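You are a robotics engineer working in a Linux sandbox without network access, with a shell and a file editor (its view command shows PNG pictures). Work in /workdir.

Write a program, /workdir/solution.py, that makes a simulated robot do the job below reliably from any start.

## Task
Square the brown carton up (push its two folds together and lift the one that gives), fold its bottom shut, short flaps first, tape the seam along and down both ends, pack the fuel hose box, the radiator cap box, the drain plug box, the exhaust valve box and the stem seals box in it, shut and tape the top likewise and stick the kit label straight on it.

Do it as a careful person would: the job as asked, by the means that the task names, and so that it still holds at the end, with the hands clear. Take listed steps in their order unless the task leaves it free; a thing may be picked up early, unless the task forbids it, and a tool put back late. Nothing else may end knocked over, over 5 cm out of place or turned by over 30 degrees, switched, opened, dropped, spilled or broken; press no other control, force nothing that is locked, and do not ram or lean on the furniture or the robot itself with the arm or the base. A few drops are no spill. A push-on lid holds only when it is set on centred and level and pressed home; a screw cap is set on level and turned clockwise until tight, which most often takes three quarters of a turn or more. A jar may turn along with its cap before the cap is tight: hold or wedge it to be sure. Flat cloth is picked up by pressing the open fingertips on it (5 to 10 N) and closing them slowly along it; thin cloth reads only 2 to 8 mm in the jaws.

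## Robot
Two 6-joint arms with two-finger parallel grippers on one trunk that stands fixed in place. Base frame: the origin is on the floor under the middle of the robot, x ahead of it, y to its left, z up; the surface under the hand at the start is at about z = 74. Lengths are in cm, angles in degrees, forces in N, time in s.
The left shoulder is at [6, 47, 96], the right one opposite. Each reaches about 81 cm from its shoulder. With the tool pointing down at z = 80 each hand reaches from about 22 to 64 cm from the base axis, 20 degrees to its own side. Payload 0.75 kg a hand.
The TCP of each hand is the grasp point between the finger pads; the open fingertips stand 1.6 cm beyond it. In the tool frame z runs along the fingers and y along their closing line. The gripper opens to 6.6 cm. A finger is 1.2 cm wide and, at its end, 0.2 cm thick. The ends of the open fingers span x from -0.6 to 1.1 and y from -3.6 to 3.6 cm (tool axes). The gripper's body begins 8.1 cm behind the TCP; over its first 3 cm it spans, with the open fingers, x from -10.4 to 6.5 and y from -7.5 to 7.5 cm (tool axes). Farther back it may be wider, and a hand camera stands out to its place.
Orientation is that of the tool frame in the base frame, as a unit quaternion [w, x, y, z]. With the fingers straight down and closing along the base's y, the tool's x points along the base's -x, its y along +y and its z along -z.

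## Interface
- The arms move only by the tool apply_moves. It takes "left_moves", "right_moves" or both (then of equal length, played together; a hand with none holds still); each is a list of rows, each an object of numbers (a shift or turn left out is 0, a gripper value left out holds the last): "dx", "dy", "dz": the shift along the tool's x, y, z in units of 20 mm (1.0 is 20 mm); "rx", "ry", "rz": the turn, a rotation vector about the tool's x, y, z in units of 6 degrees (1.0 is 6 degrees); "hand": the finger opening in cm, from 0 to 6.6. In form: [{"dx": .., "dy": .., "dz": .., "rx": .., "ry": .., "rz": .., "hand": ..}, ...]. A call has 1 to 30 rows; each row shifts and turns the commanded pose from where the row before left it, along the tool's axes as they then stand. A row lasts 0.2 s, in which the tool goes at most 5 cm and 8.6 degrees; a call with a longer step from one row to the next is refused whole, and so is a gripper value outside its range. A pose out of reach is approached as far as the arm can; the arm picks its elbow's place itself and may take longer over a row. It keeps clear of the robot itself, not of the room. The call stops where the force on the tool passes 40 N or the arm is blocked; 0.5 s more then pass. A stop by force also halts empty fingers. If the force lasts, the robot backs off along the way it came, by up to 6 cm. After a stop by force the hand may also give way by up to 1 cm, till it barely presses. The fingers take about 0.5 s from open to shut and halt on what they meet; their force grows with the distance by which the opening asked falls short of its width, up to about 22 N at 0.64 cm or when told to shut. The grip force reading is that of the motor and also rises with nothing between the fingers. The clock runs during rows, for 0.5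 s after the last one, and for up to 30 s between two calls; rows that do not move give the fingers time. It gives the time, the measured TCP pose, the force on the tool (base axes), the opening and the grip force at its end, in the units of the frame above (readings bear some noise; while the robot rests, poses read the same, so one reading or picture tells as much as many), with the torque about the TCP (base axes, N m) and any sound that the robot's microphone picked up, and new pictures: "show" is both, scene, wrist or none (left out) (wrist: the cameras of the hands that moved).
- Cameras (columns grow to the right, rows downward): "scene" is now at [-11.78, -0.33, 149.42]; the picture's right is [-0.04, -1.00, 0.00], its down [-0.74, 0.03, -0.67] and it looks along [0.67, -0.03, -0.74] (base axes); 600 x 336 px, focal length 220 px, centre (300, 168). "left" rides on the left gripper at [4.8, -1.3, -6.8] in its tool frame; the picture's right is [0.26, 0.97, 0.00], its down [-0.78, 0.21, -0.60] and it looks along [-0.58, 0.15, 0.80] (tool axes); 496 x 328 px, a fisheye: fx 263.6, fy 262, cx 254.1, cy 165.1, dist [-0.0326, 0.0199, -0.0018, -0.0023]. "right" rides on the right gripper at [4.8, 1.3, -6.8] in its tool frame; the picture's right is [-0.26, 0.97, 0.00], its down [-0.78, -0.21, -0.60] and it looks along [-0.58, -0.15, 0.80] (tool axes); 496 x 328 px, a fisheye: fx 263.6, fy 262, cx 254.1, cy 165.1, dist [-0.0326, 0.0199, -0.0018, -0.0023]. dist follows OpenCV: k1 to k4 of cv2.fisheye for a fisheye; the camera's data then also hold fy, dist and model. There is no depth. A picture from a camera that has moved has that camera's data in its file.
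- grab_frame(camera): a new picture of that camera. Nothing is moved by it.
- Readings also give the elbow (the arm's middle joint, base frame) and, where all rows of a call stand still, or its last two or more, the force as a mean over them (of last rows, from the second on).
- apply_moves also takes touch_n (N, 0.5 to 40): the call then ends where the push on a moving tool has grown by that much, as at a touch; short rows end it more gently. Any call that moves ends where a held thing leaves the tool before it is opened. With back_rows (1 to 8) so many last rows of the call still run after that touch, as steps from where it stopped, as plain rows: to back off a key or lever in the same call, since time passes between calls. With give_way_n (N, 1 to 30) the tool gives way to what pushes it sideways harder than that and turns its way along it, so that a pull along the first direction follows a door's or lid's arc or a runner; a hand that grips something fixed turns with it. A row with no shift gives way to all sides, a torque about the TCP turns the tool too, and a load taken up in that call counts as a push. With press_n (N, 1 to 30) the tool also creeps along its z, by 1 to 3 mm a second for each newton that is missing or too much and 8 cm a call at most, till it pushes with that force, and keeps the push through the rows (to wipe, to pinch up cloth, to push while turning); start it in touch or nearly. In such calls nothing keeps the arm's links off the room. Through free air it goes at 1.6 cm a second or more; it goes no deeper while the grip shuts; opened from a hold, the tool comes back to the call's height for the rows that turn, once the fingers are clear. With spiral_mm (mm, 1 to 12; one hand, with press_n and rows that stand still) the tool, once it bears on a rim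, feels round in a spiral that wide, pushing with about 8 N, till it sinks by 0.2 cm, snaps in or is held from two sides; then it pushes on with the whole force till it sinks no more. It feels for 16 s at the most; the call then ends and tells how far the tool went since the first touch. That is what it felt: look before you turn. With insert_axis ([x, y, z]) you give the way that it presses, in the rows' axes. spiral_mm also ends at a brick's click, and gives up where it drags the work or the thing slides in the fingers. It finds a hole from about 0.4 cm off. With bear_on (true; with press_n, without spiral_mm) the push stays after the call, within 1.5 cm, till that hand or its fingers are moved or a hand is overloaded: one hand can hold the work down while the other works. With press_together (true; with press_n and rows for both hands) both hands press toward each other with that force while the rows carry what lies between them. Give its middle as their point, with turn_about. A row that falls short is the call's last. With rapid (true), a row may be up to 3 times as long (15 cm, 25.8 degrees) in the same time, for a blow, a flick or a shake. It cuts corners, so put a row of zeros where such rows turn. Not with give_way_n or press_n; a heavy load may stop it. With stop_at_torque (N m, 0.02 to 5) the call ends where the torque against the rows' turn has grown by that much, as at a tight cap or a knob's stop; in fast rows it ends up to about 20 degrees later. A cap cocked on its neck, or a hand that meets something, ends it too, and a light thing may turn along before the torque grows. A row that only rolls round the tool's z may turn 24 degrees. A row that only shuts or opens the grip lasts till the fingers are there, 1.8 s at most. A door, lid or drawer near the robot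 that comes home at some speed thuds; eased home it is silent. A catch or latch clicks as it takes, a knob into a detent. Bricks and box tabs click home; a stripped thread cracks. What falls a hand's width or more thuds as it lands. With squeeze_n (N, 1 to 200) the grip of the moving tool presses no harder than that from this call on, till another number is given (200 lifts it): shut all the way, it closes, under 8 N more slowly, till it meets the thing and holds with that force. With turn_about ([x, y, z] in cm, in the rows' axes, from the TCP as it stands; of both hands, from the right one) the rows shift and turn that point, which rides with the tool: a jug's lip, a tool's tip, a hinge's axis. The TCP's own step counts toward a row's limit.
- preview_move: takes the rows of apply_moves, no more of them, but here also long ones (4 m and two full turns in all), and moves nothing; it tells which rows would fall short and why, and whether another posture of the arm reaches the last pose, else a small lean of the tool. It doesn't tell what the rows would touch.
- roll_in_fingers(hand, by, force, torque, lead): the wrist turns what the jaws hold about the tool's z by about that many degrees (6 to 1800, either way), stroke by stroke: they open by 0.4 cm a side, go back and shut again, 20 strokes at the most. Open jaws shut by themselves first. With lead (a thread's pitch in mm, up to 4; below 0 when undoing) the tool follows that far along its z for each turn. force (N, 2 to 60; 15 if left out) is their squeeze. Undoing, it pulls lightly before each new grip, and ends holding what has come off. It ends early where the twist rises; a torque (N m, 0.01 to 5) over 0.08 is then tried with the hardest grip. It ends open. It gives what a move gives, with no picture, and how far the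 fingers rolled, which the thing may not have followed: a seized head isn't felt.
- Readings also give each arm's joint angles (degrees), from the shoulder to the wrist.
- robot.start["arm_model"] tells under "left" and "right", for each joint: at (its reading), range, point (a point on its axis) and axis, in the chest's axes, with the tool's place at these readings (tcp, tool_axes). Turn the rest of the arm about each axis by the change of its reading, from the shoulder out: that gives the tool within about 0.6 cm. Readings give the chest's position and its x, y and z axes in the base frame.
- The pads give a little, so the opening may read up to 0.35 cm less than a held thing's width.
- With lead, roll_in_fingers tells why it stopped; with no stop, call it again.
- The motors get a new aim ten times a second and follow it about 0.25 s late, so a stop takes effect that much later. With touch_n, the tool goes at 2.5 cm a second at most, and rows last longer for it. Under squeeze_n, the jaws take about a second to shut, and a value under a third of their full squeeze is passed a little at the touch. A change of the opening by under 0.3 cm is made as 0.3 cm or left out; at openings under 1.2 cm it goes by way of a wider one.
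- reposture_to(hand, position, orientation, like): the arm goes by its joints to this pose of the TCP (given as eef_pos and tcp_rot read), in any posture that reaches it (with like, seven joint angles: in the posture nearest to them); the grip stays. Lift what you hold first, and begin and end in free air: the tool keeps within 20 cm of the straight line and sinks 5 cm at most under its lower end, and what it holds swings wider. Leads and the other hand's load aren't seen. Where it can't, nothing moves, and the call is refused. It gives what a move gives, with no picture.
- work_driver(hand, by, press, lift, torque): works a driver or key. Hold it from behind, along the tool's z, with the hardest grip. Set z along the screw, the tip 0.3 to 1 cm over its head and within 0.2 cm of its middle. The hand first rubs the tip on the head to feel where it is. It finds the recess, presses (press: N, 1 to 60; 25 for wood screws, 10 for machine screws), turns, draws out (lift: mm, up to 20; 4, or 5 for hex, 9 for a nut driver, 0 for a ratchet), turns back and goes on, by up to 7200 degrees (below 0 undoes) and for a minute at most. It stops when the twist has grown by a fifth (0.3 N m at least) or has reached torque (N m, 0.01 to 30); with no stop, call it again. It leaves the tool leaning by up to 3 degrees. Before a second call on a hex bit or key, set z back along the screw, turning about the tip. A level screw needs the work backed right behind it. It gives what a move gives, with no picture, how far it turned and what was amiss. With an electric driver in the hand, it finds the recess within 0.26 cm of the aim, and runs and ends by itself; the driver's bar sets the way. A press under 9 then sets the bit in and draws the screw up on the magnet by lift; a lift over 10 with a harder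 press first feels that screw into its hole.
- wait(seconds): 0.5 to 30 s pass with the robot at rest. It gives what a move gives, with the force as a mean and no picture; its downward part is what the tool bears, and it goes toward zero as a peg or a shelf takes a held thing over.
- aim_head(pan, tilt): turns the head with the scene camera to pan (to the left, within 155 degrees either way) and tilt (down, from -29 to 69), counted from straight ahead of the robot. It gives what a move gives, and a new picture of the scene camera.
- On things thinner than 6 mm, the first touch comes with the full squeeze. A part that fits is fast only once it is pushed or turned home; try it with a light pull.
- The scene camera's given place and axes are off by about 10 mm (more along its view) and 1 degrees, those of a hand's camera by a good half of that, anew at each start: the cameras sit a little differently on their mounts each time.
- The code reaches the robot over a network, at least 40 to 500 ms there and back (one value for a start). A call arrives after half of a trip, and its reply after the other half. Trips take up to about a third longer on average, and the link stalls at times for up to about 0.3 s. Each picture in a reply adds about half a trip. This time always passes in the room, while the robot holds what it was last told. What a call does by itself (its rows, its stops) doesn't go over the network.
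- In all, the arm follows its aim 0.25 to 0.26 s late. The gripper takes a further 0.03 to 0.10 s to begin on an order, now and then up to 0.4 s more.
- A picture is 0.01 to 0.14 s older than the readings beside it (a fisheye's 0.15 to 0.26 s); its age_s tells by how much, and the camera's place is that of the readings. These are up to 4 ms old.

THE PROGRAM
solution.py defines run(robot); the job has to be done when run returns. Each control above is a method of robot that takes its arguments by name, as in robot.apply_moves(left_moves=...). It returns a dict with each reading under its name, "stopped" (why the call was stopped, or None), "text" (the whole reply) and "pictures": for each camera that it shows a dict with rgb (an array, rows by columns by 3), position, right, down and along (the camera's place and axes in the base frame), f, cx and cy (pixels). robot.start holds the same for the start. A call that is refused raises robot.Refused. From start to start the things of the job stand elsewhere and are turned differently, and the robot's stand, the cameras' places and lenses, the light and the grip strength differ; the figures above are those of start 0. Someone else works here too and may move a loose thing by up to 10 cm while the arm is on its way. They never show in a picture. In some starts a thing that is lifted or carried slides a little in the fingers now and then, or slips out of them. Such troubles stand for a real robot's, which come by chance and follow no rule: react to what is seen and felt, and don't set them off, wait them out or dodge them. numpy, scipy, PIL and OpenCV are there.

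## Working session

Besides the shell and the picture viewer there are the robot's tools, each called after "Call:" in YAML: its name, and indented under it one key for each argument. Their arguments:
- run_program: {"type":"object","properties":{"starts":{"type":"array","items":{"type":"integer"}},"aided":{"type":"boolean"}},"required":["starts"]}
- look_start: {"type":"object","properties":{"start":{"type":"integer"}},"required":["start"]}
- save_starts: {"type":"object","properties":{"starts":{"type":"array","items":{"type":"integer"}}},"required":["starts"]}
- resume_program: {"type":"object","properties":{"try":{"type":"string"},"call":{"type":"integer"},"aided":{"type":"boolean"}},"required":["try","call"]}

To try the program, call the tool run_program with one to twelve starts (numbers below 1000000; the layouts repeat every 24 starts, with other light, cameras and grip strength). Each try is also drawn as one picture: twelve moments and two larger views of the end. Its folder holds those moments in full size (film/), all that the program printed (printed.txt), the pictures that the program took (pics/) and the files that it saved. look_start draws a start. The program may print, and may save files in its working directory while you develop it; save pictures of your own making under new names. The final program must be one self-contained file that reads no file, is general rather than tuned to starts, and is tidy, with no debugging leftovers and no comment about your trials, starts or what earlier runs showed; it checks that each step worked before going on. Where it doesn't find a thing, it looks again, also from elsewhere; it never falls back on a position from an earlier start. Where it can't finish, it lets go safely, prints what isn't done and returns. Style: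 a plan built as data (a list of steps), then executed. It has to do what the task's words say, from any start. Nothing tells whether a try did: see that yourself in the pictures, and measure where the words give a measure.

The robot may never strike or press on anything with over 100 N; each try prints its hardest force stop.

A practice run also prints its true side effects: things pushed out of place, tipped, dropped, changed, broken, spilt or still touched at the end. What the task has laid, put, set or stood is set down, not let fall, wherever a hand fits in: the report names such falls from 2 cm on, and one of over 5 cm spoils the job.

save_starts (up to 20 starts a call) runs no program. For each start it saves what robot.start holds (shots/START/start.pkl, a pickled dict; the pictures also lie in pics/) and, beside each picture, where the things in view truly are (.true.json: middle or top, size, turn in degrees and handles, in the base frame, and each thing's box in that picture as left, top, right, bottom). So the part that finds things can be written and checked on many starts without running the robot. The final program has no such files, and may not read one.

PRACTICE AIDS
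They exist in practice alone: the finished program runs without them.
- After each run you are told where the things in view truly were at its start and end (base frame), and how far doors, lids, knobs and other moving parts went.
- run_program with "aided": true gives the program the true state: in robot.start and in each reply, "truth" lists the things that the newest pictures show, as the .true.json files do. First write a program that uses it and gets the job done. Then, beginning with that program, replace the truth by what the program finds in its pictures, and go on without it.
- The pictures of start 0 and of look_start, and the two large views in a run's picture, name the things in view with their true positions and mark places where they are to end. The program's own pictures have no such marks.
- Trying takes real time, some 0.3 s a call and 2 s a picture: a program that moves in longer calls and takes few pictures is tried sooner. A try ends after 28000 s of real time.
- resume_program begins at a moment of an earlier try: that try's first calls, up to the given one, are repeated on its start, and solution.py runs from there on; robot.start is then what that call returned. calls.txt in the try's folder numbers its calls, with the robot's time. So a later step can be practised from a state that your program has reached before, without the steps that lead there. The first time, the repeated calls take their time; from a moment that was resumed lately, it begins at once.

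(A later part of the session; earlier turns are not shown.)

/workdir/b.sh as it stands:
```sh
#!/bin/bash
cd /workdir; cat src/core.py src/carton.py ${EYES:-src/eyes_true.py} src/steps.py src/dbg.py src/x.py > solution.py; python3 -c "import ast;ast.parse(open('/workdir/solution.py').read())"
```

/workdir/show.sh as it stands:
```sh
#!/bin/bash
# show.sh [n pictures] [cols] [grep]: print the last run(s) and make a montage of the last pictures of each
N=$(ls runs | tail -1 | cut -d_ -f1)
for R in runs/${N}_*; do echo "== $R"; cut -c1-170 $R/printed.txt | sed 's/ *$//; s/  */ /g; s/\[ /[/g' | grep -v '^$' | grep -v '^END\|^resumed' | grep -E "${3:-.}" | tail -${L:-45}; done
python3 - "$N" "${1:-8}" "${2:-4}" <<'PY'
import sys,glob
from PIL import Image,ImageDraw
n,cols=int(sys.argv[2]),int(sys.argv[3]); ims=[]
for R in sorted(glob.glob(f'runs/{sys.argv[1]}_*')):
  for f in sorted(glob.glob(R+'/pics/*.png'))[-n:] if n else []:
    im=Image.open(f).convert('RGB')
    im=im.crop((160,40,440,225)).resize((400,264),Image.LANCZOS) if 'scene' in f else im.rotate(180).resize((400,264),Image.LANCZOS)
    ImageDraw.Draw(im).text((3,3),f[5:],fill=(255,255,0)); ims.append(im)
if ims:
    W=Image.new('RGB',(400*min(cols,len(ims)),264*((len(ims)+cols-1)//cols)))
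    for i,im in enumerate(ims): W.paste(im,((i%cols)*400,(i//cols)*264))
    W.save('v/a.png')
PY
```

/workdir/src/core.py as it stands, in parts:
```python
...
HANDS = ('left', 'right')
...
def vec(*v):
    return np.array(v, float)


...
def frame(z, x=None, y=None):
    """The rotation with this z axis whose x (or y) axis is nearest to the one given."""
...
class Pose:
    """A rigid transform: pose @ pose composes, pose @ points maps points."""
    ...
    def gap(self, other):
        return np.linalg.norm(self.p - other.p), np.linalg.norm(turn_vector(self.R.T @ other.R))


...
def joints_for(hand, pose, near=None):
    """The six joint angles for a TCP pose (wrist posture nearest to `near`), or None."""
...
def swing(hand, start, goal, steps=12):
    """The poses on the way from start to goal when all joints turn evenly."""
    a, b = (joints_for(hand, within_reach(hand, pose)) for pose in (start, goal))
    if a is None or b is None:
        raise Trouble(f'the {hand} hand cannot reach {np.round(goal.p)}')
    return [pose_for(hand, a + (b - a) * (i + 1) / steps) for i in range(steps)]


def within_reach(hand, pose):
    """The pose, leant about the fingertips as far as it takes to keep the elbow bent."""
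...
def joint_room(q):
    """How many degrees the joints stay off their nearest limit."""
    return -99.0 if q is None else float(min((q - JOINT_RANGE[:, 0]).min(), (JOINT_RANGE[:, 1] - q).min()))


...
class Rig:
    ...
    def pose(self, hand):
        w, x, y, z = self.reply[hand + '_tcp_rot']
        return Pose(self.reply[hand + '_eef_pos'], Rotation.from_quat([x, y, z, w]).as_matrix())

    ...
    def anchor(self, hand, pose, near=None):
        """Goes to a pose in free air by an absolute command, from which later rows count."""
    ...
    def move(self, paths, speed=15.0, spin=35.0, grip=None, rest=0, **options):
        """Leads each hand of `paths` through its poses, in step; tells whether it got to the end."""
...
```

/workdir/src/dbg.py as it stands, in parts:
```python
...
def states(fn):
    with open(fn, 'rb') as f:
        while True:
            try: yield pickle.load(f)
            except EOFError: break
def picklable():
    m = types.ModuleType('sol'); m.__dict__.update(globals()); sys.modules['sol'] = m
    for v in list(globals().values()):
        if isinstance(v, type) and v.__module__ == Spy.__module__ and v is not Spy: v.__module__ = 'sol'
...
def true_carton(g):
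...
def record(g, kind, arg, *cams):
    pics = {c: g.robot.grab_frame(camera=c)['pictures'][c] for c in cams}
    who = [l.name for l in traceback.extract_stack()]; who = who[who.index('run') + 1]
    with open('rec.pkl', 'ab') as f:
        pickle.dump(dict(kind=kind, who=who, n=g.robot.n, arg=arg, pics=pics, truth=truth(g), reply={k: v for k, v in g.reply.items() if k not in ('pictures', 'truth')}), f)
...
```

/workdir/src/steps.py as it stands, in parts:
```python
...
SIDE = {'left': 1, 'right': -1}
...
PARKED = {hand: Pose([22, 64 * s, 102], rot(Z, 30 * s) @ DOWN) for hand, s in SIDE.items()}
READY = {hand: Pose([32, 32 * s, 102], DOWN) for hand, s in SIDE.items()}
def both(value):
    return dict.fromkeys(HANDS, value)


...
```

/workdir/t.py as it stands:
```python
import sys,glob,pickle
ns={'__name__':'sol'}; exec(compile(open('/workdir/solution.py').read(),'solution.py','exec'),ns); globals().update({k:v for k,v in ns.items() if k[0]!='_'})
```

```bash
cd /workdir && tail -12 runs/081_start0/calls.txt | cut -c1-200; sed 's/ *$//' runs/081_start1/printed.txt | grep -v '^$' | cut -c1-150 | tail -42 | head -32; python3 - <<'E'
from PIL import Image
import glob
ims=[]
for s in (0,1,2,6):
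    fs=sorted(glob.glob(f'runs/081_start{s}/film/*.png')); print(fs[-3:], Image.open(fs[-1]).size)
E
```

```text
25 30.5 s apply_moves
26 31.4 s apply_moves
27 32.6 s apply_moves
28 36.4 s apply_moves
29 36.5 s grab_frame
30 42.0 s apply_moves
31 42.0 s grab_frame
32 43.6 s apply_moves
33 43.7 s grab_frame
34 45.5 s apply_moves
35 46.3 s reposture_to
36 47.1 s reposture_to
@66 t119 make room
     T: p [ 43.4 -12.8  74.7] yaw 76 tilt 90 sq 2 B[] T[]
  slide_flat:558 l e [0.2 0.1 1.2] F [-9 12 15] w6.6  r e [0.5 0.  1. ] F [-9 -8 24] w6.4
  slide_flat:559 l e [ 0.4 -0.6  1.2] F [ 4 -6  4] w6.6  r e [ 0.8 -0.3  1. ] F [-4 -8 13] w6.6
     T: p [44.2 -2.7 74.7] yaw 89 tilt 90 sq 2 B[] T[]
@72 t130 slide the flat carton within reach
     T: p [44.2 -2.7 74.7] yaw 89 tilt 90 sq 2 B[] T[]
  break_open:586 l e [ 0.2 -0.   0.5] F [-3  2 17] w6.6  r e [ 1.1 -1.4  0.8] F [ -9 -19  19] w3.4
  break_open:586 l e [0.2 0.  0.5] F [-3  2 17] w6.6  r e [ 1.2 -1.5  0.7] F [ -8 -19  20] w3.5
  break_open:586 l e [0.4 0.1 0.5] F [ 1  2 16] w6.6  r e [ 1.3 -1.8  0.7] F [ -8 -22  21] w3.4
  break_open:587 l e [ 0.7  0.7 -0.1] F [ 7  2 -3] w6.6  r e [ 0.4 -0.4  0.1] F [-3 -4 -1] w3.5
     T: p [43.5  2.5 81.6] yaw 89 tilt 90 sq 57 B[] T[]
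  break_open:590 l e [ 0.8  1.  -0.2] F [ 2 11  1] w6.6  r e [ 0.7 -0.4  1.5] F [ -7 -14  13] w3.6
     T: p [42.8 -1.2 78.7] yaw 89 tilt 90 sq 30 B[] T[]
@84 t155 push its folds together
     T: p [42.8 -1.2 78.7] yaw 89 tilt 90 sq 30 B[] T[]
  stand_up:623 l e [0.7 0.4 2.6] F [-6 11 13] w0.3
     T: p [37.9  2.7 87.6] yaw 91 tilt 180 sq 43 B[] T[]
@93 t177 stand it on its head
     T: p [37.9  2.7 87.6] yaw 91 tilt 180 sq 43 B[] T[]
     T: p [37.4  2.6 87.6] yaw 87 tilt 180 sq 86 B[] T[]
@103 t196 square it up
     T: p [37.3  2.7 87.6] yaw 87 tilt 180 sq 86 B[] T[]
     T: p [36.2 -4.5 87.6] yaw 146 tilt 180 sq 86 B[] T[]
@112 t210 turn it for taping
     T: p [36.2 -4.5 87.6] yaw 146 tilt 180 sq 86 B[] T[]
  fold_short_flaps:671 l e [ 0.5 -0.3  0.7] F [-1  2  2] w6.6  r e [0.  0.3 0.8] F [7 5 4] w6.6
  fold_short_flaps:672 l e [ 0.3 -0.3  0.6] F [ 0 -3  5] w6.6  r e [0.1 0.4 0.9] F [8 5 5] w6.6
   !! stop at call 118 row 2 (left hand): the held thing left the tool; the commanded p
  move:282 l e [-0.1 -0.1  0.1] F [ 0 -3  4] w1.3  r e [ 0.6 -0.4  0.6] F [ 2 -4  4] w1.5
  fold_short_flaps:674 l e [-0.1 -0.1  0.1] F [ 0 -3  4] w1.3  r e [ 0.6 -0.4  0.6] F [ 2 -4  4] w1.5
     T: p [36.1 -4.4 87.6] yaw 145 tilt 180 sq 88 B[r109 l108] T[]
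['runs/081_start0/film/09_36s.png', 'runs/081_start0/film/10_47s.png', 'runs/081_start0/film/11_47s.png'] (640, 400)
['runs/081_start1/film/09_191s.png', 'runs/081_start1/film/10_231s.png', 'runs/081_start1/film/11_251s.png'] (640, 400)
['runs/081_start2/film/09_131s.png', 'runs/081_start2/film/10_154s.png', 'runs/081_start2/film/11_167s.png'] (640, 400)
['runs/081_start6/film/09_464s.png', 'runs/081_start6/film/10_508s.png', 'runs/081_start6/film/11_569s.png'] (640, 400)
```

View /workdir/runs/081_start0/film.png

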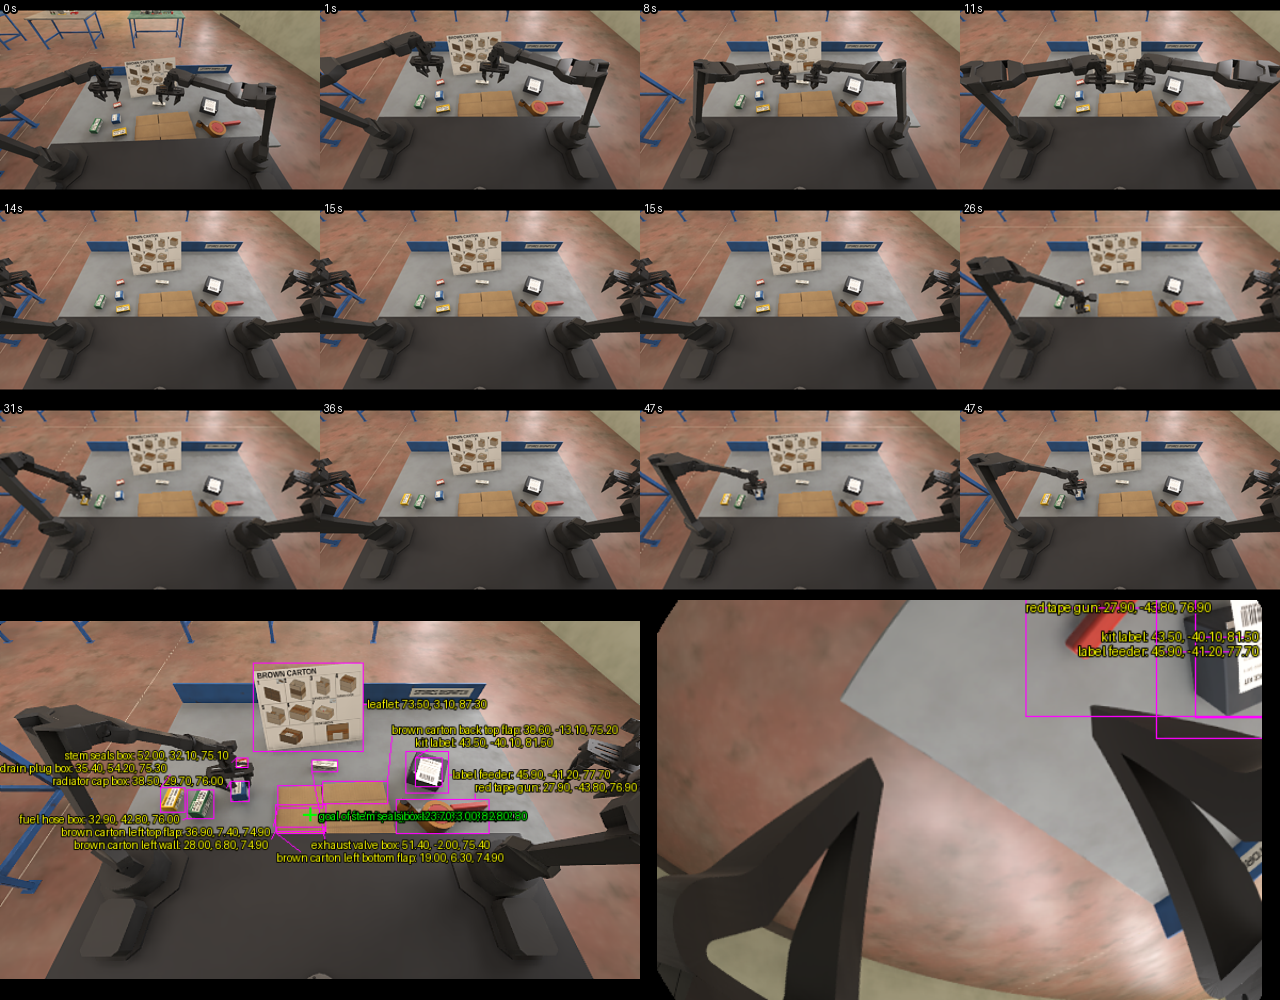

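```bash
cd /workdir && cat > rec.py <<'E'
from t import *
picklable()
def recs(run): 
    return [r for d in sorted(glob.glob(f'/workdir/runs/{run}*')) if os.path.exists(d+'/rec.pkl') for r in [dict(e, run=d[14:]) for e in states(d+'/rec.pkl')]]
def sheet(ims, cols, fn='/workdir/v/a.png'):
    h,w=ims[0].shape[:2]; W=np.zeros((h*((len(ims)+cols-1)//cols), w*cols,3),np.uint8)
    for i,im in enumerate(ims): W[i//cols*h:(i//cols+1)*h, i%cols*w:(i%cols+1)*w]=im if im.ndim==3 else im[...,None]
    cv2.imwrite(fn,W[:,:,::-1])
E
python3 - <<'E'
from rec import *
R=[r for r in recs('081_start6') if r['kind']=='carton']
print(len(R), [(i,r['who']) for i,r in enumerate(R)])
print({k:(v if k!='rgb' else 0) for k,v in R[0]['pics']['scene'].items()})
ims=[]
for i in [0,3,4,6,7,8,11,12,13,14,16,17,19,23,25,26]:
    r=R[i]; im=cv2.resize(r['pics']['scene']['rgb'][55:205,205:405],None,fx=2,fy=2,interpolation=cv2.INTER_CUBIC); cv2.putText(im,f"{i} {r['who']}",(3,12),0,0.45,(255,255,0)); ims.append(im)
sheet(ims,4)
E
```

```text
27 [(0, 'slide_flat'), (1, 'slide_flat'), (2, 'break_open'), (3, 'break_open'), (4, 'break_open'), (5, 'stand_up'), (6, 'stand_up'), (7, 'true_up'), (8, 'true_up'), (9, 'turn_for_taping'), (10, 'turn_for_taping'), (11, 'fold_short_flaps'), (12, 'fold_short_flaps'), (13, 'fold_long_bottom_flaps'), (14, 'hold_seam'), (15, 'tape_seam'), (16, 'turn_over'), (17, 'turn_over'), (18, 'spread_flaps'), (19, 'spread_flaps'), (20, 'spread_flaps'), (21, 'spread_flaps'), (22, 'pack'), (23, 'pack'), (24, 'pack'), (25, 'pack'), (26, 'pack')]
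{'position': array([-12.9,  -0. , 148. ]), 'right': array([-0., -1.,  0.]), 'down': array([-0.8,  0. , -0.5]), 'along': array([ 0.5, -0. , -0.8]), 'f': 220.1, 'cx': 300.0, 'cy': 168.0, 'age_s': 0.109, 'rgb': 0}
```

View /workdir/v/a.png

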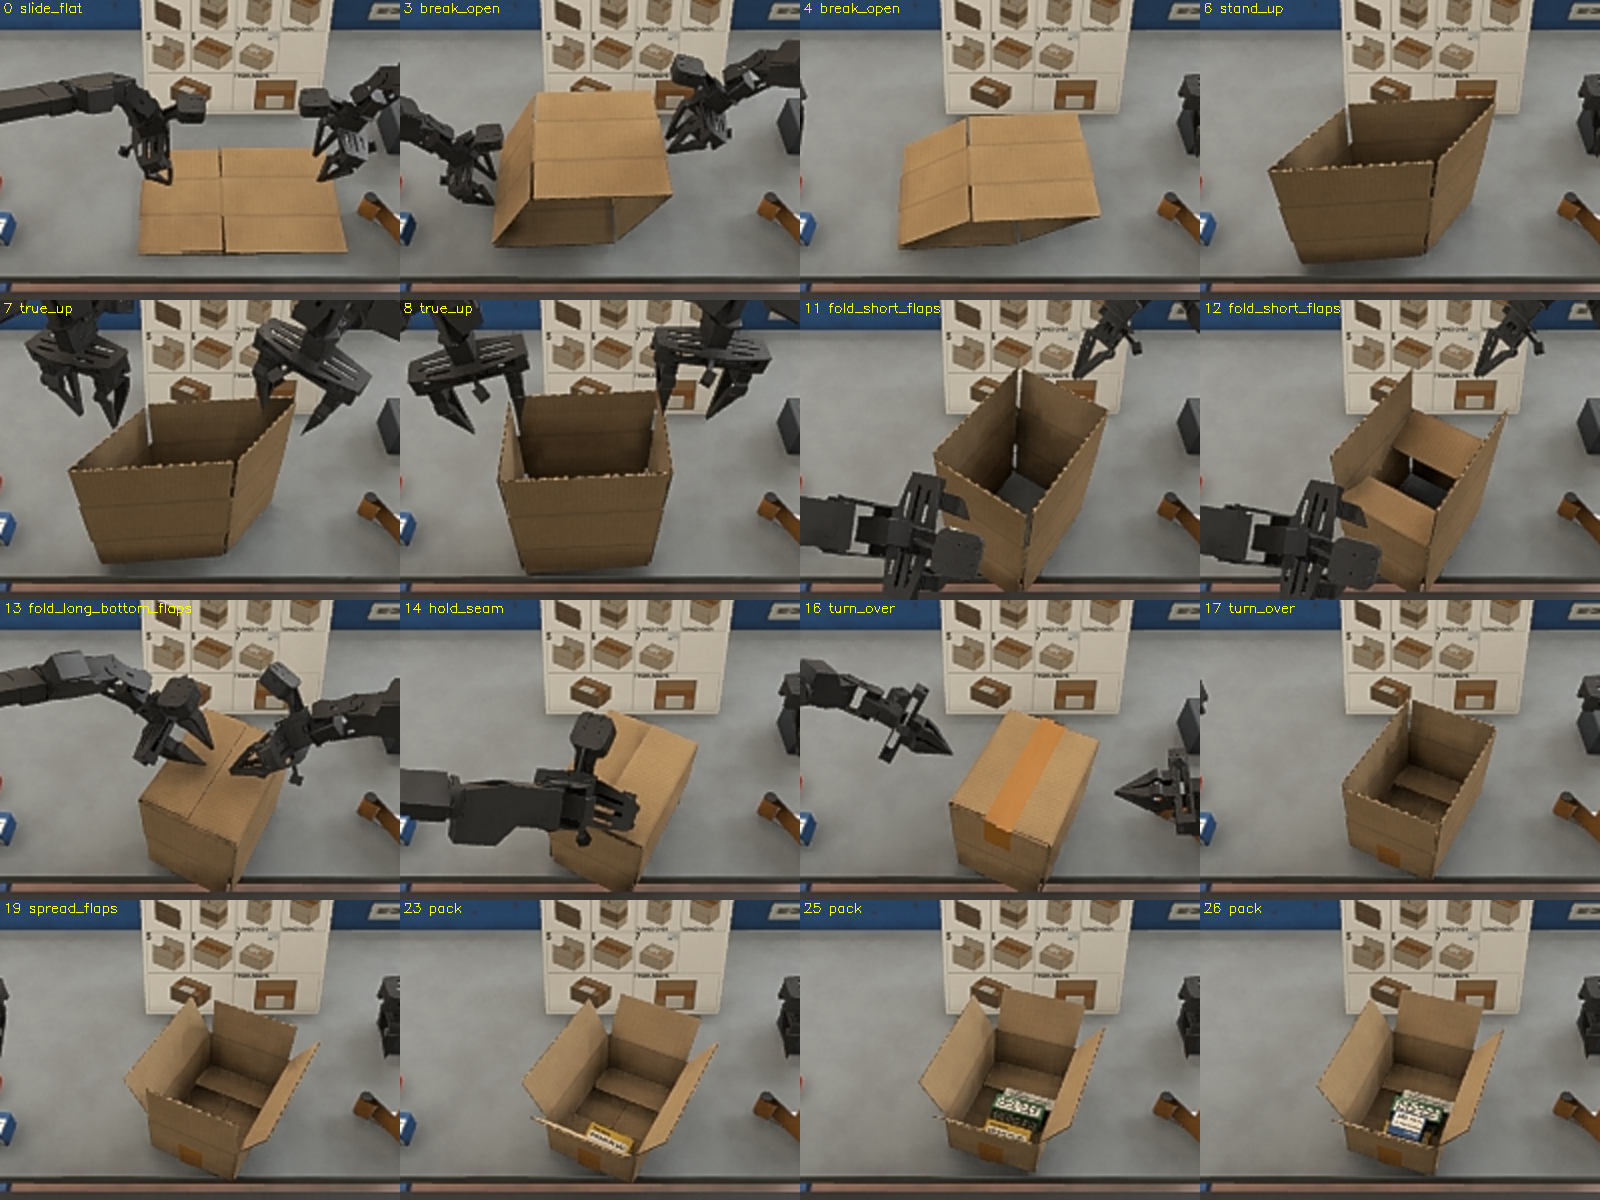

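```bash
cd /workdir && cat > src/x.py <<'E'
UNTIL = 'look'
def extra(job):
    rig = job.rig; rng = np.random.default_rng(1)
    rig.robot.aim_head(pan=0, tilt=57)
    for hand in HANDS: rig.anchor(hand, READY[hand])
    rig.move(PARKED, speed=22, grip=both(0)); record(rig, 'survey', None, 'scene', 'left', 'right')
    centre = true_carton(rig).pose.p
    body = np.array([[0,0,1.6],[7,0,-7],[-11,0,-10],[0,8,-9],[0,-8,-9],[0,0,-22]])
    def safe(P):
        B = P @ body
        return B[:,2].min() > 86 and B[:,0].max() < 60 and B[:,0].min() > 16 and abs(B[:,1]).max() < 48
    for hand in HANDS:
        rig.move({hand: READY[hand]}); n = 0
        look = vec(-0.58, 0.15 * SIDE[hand], 0.8)
        while n < 32:
            cam = vec(rng.uniform(22, 56), centre[1] + SIDE[hand] * rng.uniform(-12, 34), rng.uniform(96, 112))
            Rc = frame(centre + rng.normal(0, 3, 3) - cam, x=rng.normal(0, 1, 3)); R = Rc @ frame(look, x=X).T
            P = Pose(cam - R @ vec(4.8, -1.3 * SIDE[hand], -6.8), R); q = joints_for(hand, P)
            if joint_room(q) < 12 or q[4] < 12 or not safe(P) or within_reach(hand, P).gap(P)[1] > 0.1: continue
            way = swing(hand, rig.aim[hand], P, 24)
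            if not all(map(safe, way)): continue
            try: rig.move({hand: way}, speed=22, spin=40)
            except Trouble as e: print(e); continue
            rig.robot.wait(seconds=0.5)
            record(rig, 'sysid', (hand, rig.lead[hand].copy()), hand, 'scene'); n += 1
        rig.move({hand: swing(hand, rig.aim[hand], READY[hand], 24) + [PARKED[hand]]})
E
./b.sh; cp src/x.py old/x_sysid.py
```

```text
(no output)
```

Call:
run_program:
  starts: [2,6,25,30]
  aided: true

```text
start 2: the program ran to its end; ended at 565 s after 280 calls; force stops 0; side effects: none; picture: runs/082_start2/film.png
truly, at the start (base frame, cm): brown carton middle [47.2, 3.3, 74.2], turned -96.0 degrees; fuel hose box middle [49.7, 32.6, 76.0], turned -1.0 degrees; brown carton inside top [42.7, 3.8, 82.8], turned -96.0 degrees; radiator cap box middle [42.2, 21.4, 76.0], turned -96.0 degrees; drain plug box middle [32.1, 23.6, 75.3], turned -151.0 degrees; exhaust valve box middle [61.5, 33.3, 75.4], turned -142.0 degrees; stem seals box middle [51.0, 25.0, 75.1], turned 68.0 degrees; kit label middle [58.5, -45.5, 81.5], turned -90.0 degrees; brown carton back bottom flap middle [36.0, -12.6, 75.2], turned to 0.0 degrees (shut 90.0, open 0.0); brown carton back wall middle [45.3, -13.6, 75.2], turned to 178.0 degrees (shut 90.0, open 0.0); brown carton front bottom flap middle [37.8, 4.3, 74.2], turned to 0.0 degrees (shut 90.0, open 0.0); brown carton left bottom flap middle [38.6, 7.8, 74.9], turned to 0.0 degrees (shut 90.0, open 0.0); brown carton left wall middle [47.5, 6.8, 74.9], turned to 2.0 degrees (shut 90.0, open 0.0); brown carton back top flap middle [54.6, -14.6, 75.2], turned to 0.0 degrees (shut 90.0, open 0.0); brown carton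 left top flap middle [56.5, 5.8, 74.9], turned to 0.0 degrees (shut 90.0, open 0.0); brown carton front top flap middle [56.5, 2.2, 74.2], turned to 0.0 degrees (shut 90.0, open 0.0)
truly, at the end (base frame, cm): brown carton middle [47.2, 3.3, 74.2], turned -96.0 degrees; fuel hose box middle [49.7, 32.6, 76.0], turned -1.0 degrees; brown carton inside top [42.7, 3.8, 82.8], turned -96.0 degrees; radiator cap box middle [42.2, 21.4, 76.0], turned -96.0 degrees; drain plug box middle [32.1, 23.6, 75.3], turned -151.0 degrees; exhaust valve box middle [61.5, 33.3, 75.4], turned -142.0 degrees; stem seals box middle [51.0, 25.0, 75.1], turned 68.0 degrees; kit label middle [58.5, -45.5, 81.5], turned -90.0 degrees; red tape gun middle [35.0, -44.6, 76.9], turned 90.0 degrees
truly, parts that move: brown carton back bottom flap turns from 90 (shut) to 0 (open) degrees: 0 at the start, 0 to 0 on the way, 0 at the end; brown carton back wall turns from 90 (shut) to 0 (open) degrees: 178 at the start, 178 to 178 on the way, 178 at the end; brown carton front bottom flap turns from 90 (shut) to 0 (open) degrees: 0 at the start, 0 to 0 on the way, 0 at the end; brown carton left bottom flap turns from 90 (shut) to 0 (open) degrees: 0 at the start, 0 to 0 on the way, 0 at the end; brown carton left wall turns from 90 (shut) to 0 (open) degrees: 2 at the start, 2 to 2 on the way, 2 at the end; brown carton back top flap turns from 90 (shut) to 0 (open) degrees: 0 at the start, 0 to 0 on the way, 0 at the end; brown carton left top flap turns from 90 (shut) to 0 (open) degrees: 0 at the start, 0 to 0 on the way, 0 at the end; brown carton front top flap turns from 90 (shut) to 0 (open) degrees: 0 at the start, 0 to 0 on the way, 0 at the end

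start 6: the program ran to its end; ended at 519 s after 278 calls; force stops 0; side effects: none; picture: runs/082_start6/film.png
truly, at the start (base frame, cm): brown carton middle [43.5, -1.5, 74.2], turned -90.0 degrees; fuel hose box middle [44.0, 20.5, 76.0], turned -93.0 degrees; brown carton inside top [39.0, -1.5, 82.8], turned -90.0 degrees; radiator cap box middle [34.8, 38.8, 76.0], turned -96.0 degrees; drain plug box middle [62.0, 18.9, 75.3], turned -63.0 degrees; exhaust valve box middle [52.5, 25.9, 75.4], turned 75.0 degrees; stem seals box middle [42.1, 39.4, 75.1], turned 74.0 degrees; kit label middle [58.5, -50.5, 81.5], turned -90.0 degrees; brown carton back bottom flap middle [34.1, -18.5, 75.2], turned to 0.0 degrees (shut 90.0, open 0.0); brown carton front bottom flap middle [34.1, -1.5, 74.2], turned to 0.0 degrees (shut 90.0, open 0.0); brown carton back wall middle [43.5, -18.5, 75.2], turned to 178.0 degrees (shut 90.0, open 0.0); brown carton left bottom flap middle [34.5, 2.0, 74.9], turned to 0.0 degrees (shut 90.0, open 0.0); brown carton left wall middle [43.5, 2.0, 74.9], turned to 2.0 degrees (shut 90.0, open 0.0); brown carton back top flap middle [52.9, -18.5, 75.2], turned to 0.0 degrees (shut 90.0, open 0.0); brown carton front top flap middle [52.9, -1.5, 74.2], turned to 0.0 degrees (shut 90.0, open 0.0); brown carton left top flap middle [52.5, 2.0, 74.9], turned to 0.0 degrees (shut 90.0, open 0.0)
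truly, at the end (base frame, cm): fuel hose box middle [44.0, 20.5, 76.0], turned -93.0 degrees; brown carton inside top [39.0, -1.5, 82.8], turned -90.0 degrees; radiator cap box middle [34.8, 38.8, 76.0], turned -96.0 degrees; drain plug box middle [62.0, 18.9, 75.3], turned -63.0 degrees; exhaust valve box middle [52.5, 25.9, 75.4], turned 75.0 degrees; stem seals box middle [42.1, 39.4, 75.1], turned 74.0 degrees; kit label middle [58.5, -50.5, 81.5], turned -90.0 degrees; red tape gun middle [35.0, -49.7, 76.9], turned 90.0 degrees
truly, parts that move: brown carton back bottom flap turns from 90 (shut) to 0 (open) degrees: 0 at the start, 0 to 0 on the way, 0 at the end; brown carton front bottom flap turns from 90 (shut) to 0 (open) degrees: 0 at the start, 0 to 0 on the way, 0 at the end; brown carton back wall turns from 90 (shut) to 0 (open) degrees: 178 at the start, 178 to 178 on the way, 178 at the end; brown carton left bottom flap turns from 90 (shut) to 0 (open) degrees: 0 at the start, 0 to 0 on the way, 0 at the end; brown carton left wall turns from 90 (shut) to 0 (open) degrees: 2 at the start, 2 to 2 on the way, 2 at the end; brown carton back top flap turns from 90 (shut) to 0 (open) degrees: 0 at the start, 0 to 0 on the way, 0 at the end; brown carton front top flap turns from 90 (shut) to 0 (open) degrees: 0 at the start, 0 to 0 on the way, 0 at the end; brown carton left top flap turns from 90 (shut) to 0 (open) degrees: 0 at the start, 0 to 0 on the way, 0 at the end

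start 25: the program ran to its end; ended at 613 s after 282 calls; force stops 0; side effects: none; picture: runs/082_start25/film.png
truly, at the start (base frame, cm): brown carton middle [45.4, -4.6, 74.2], turned -104.0 degrees; fuel hose box middle [43.6, 32.1, 76.0], turned -37.0 degrees; brown carton inside top [41.0, -3.5, 82.8], turned -104.0 degrees; radiator cap box middle [38.1, 45.1, 76.0], turned 112.0 degrees; drain plug box middle [34.7, 22.9, 75.3], turned 1.0 degrees; exhaust valve box middle [52.3, 15.8, 75.4], turned 106.0 degrees; stem seals box middle [31.3, 31.8, 75.1], turned 11.0 degrees; kit label middle [55.9, -44.1, 81.5], turned -66.0 degrees; brown carton front bottom flap middle [36.3, -2.3, 74.2], turned to 0.0 degrees (shut 90.0, open 0.0); brown carton left bottom flap middle [37.5, 1.0, 74.9], turned to 0.0 degrees (shut 90.0, open 0.0); brown carton back bottom flap middle [32.2, -18.9, 75.2], turned to 0.0 degrees (shut 90.0, open 0.0); brown carton left wall middle [46.2, -1.1, 74.9], turned to 2.0 degrees (shut 90.0, open 0.0); brown carton back wall middle [41.4, -21.1, 75.2], turned to 178.0 degrees (shut 90.0, open 0.0); brown carton left top flap middle [54.9, -3.3, 74.9], turned to 0.0 degrees (shut 90.0, open 0.0); brown carton front top flap middle [54.5, -6.8, 74.2], turned to 0.0 degrees (shut 90.0, open 0.0); brown carton back top flap middle [50.5, -23.3, 75.2], turned to 0.0 degrees (shut 90.0, open 0.0)
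truly, at the end (base frame, cm): fuel hose box middle [43.6, 32.1, 76.0], turned -37.0 degrees; brown carton inside top [41.0, -3.5, 82.8], turned -104.0 degrees; radiator cap box middle [38.1, 45.1, 76.0], turned 112.0 degrees; drain plug box middle [34.7, 22.9, 75.3], turned 1.0 degrees; exhaust valve box middle [52.3, 15.8, 75.4], turned 106.0 degrees; stem seals box middle [31.3, 31.8, 75.1], turned 11.0 degrees; kit label middle [55.9, -44.1, 81.5], turned -66.0 degrees; red tape gun middle [37.1, -47.2, 76.9], turned 70.0 degrees
truly, parts that move: brown carton front bottom flap turns from 90 (shut) to 0 (open) degrees: 0 at the start, 0 to 0 on the way, 0 at the end; brown carton left bottom flap turns from 90 (shut) to 0 (open) degrees: 0 at the start, 0 to 0 on the way, 0 at the end; brown carton back bottom flap turns from 90 (shut) to 0 (open) degrees: 0 at the start, 0 to 0 on the way, 0 at the end; brown carton left wall turns from 90 (shut) to 0 (open) degrees: 2 at the start, 2 to 2 on the way, 2 at the end; brown carton back wall turns from 90 (shut) to 0 (open) degrees: 178 at the start, 178 to 178 on the way, 178 at the end; brown carton left top flap turns from 90 (shut) to 0 (open) degrees: 0 at the start, 0 to 0 on the way, 0 at the end; brown carton front top flap turns from 90 (shut) to 0 (open) degrees: 0 at the start, 0 to 0 on the way, 0 at the end; brown carton back top flap turns from 90 (shut) to 0 (open) degrees: 0 at the start, 0 to 0 on the way, 0 at the end

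start 30: the program ran to its end; ended at 562 s after 278 calls; force stops 0; side effects: none; picture: runs/082_start30/film.png
truly, at the start (base frame, cm): brown carton middle [43.5, -1.5, 74.2], turned -90.0 degrees; fuel hose box middle [44.0, 20.5, 76.0], turned -93.0 degrees; brown carton inside top [39.0, -1.5, 82.8], turned -90.0 degrees; radiator cap box middle [34.8, 38.8, 76.0], turned -96.0 degrees; drain plug box middle [62.0, 18.9, 75.3], turned -62.0 degrees; exhaust valve box middle [52.5, 25.9, 75.4], turned 75.0 degrees; stem seals box middle [42.1, 39.4, 75.1], turned 74.0 degrees; kit label middle [58.5, -50.5, 81.5], turned -90.0 degrees; brown carton front bottom flap middle [34.1, -1.5, 74.2], turned to 0.0 degrees (shut 90.0, open 0.0); brown carton left bottom flap middle [34.5, 2.0, 74.9], turned to 0.0 degrees (shut 90.0, open 0.0); brown carton back bottom flap middle [34.1, -18.5, 75.2], turned to 0.0 degrees (shut 90.0, open 0.0); brown carton left wall middle [43.5, 2.0, 74.9], turned to 2.0 degrees (shut 90.0, open 0.0); brown carton back wall middle [43.5, -18.5, 75.2], turned to 178.0 degrees (shut 90.0, open 0.0); brown carton left top flap middle [52.5, 2.0, 74.9], turned to 0.0 degrees (shut 90.0, open 0.0); brown carton front top flap middle [52.9, -1.5, 74.2], turned to 0.0 degrees (shut 90.0, open 0.0); brown carton back top flap middle [52.9, -18.5, 75.2], turned to 0.0 degrees (shut 90.0, open 0.0)
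truly, at the end (base frame, cm): fuel hose box middle [44.0, 20.5, 76.0], turned -93.0 degrees; brown carton inside top [39.0, -1.5, 82.8], turned -90.0 degrees; radiator cap box middle [34.8, 38.8, 76.0], turned -96.0 degrees; drain plug box middle [62.0, 18.9, 75.3], turned -62.0 degrees; exhaust valve box middle [52.5, 25.9, 75.4], turned 75.0 degrees; stem seals box middle [42.1, 39.4, 75.1], turned 74.0 degrees; kit label middle [58.5, -50.5, 81.5], turned -90.0 degrees; red tape gun middle [35.0, -49.6, 76.9], turned 90.0 degrees
truly, parts that move: brown carton front bottom flap turns from 90 (shut) to 0 (open) degrees: 0 at the start, 0 to 0 on the way, 0 at the end; brown carton left bottom flap turns from 90 (shut) to 0 (open) degrees: 0 at the start, 0 to 0 on the way, 0 at the end; brown carton back bottom flap turns from 90 (shut) to 0 (open) degrees: 0 at the start, 0 to 0 on the way, 0 at the end; brown carton left wall turns from 90 (shut) to 0 (open) degrees: 2 at the start, 2 to 2 on the way, 2 at the end; brown carton back wall turns from 90 (shut) to 0 (open) degrees: 178 at the start, 178 to 178 on the way, 178 at the end; brown carton left top flap turns from 90 (shut) to 0 (open) degrees: 0 at the start, 0 to 0 on the way, 0 at the end; brown carton front top flap turns from 90 (shut) to 0 (open) degrees: 0 at the start, 0 to 0 on the way, 0 at the end; brown carton back top flap turns from 90 (shut) to 0 (open) degrees: 0 at the start, 0 to 0 on the way, 0 at the end
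```

```bash
cd /workdir && L=4 ./show.sh 0; python3 - <<'E'
from rec import *
R=[r for r in recs('082') if r['kind']=='sysid']; print(len(R))
ims=[cv2.resize(r['pics'][r['arg'][0]]['rgb'],(372,246),interpolation=cv2.INTER_AREA) for r in R[3::31]][:8]
B=[r for r in recs('081') if r['kind']=='box']; print(len(B))
ims+=[cv2.resize(r['pics']['left']['rgb'],(372,246),interpolation=cv2.INTER_AREA) for r in B[1::4]][:12]
sheet(ims,4)
E
```

```text
== runs/082_start2
== runs/082_start25
== runs/082_start30
== runs/082_start6
256
45
```

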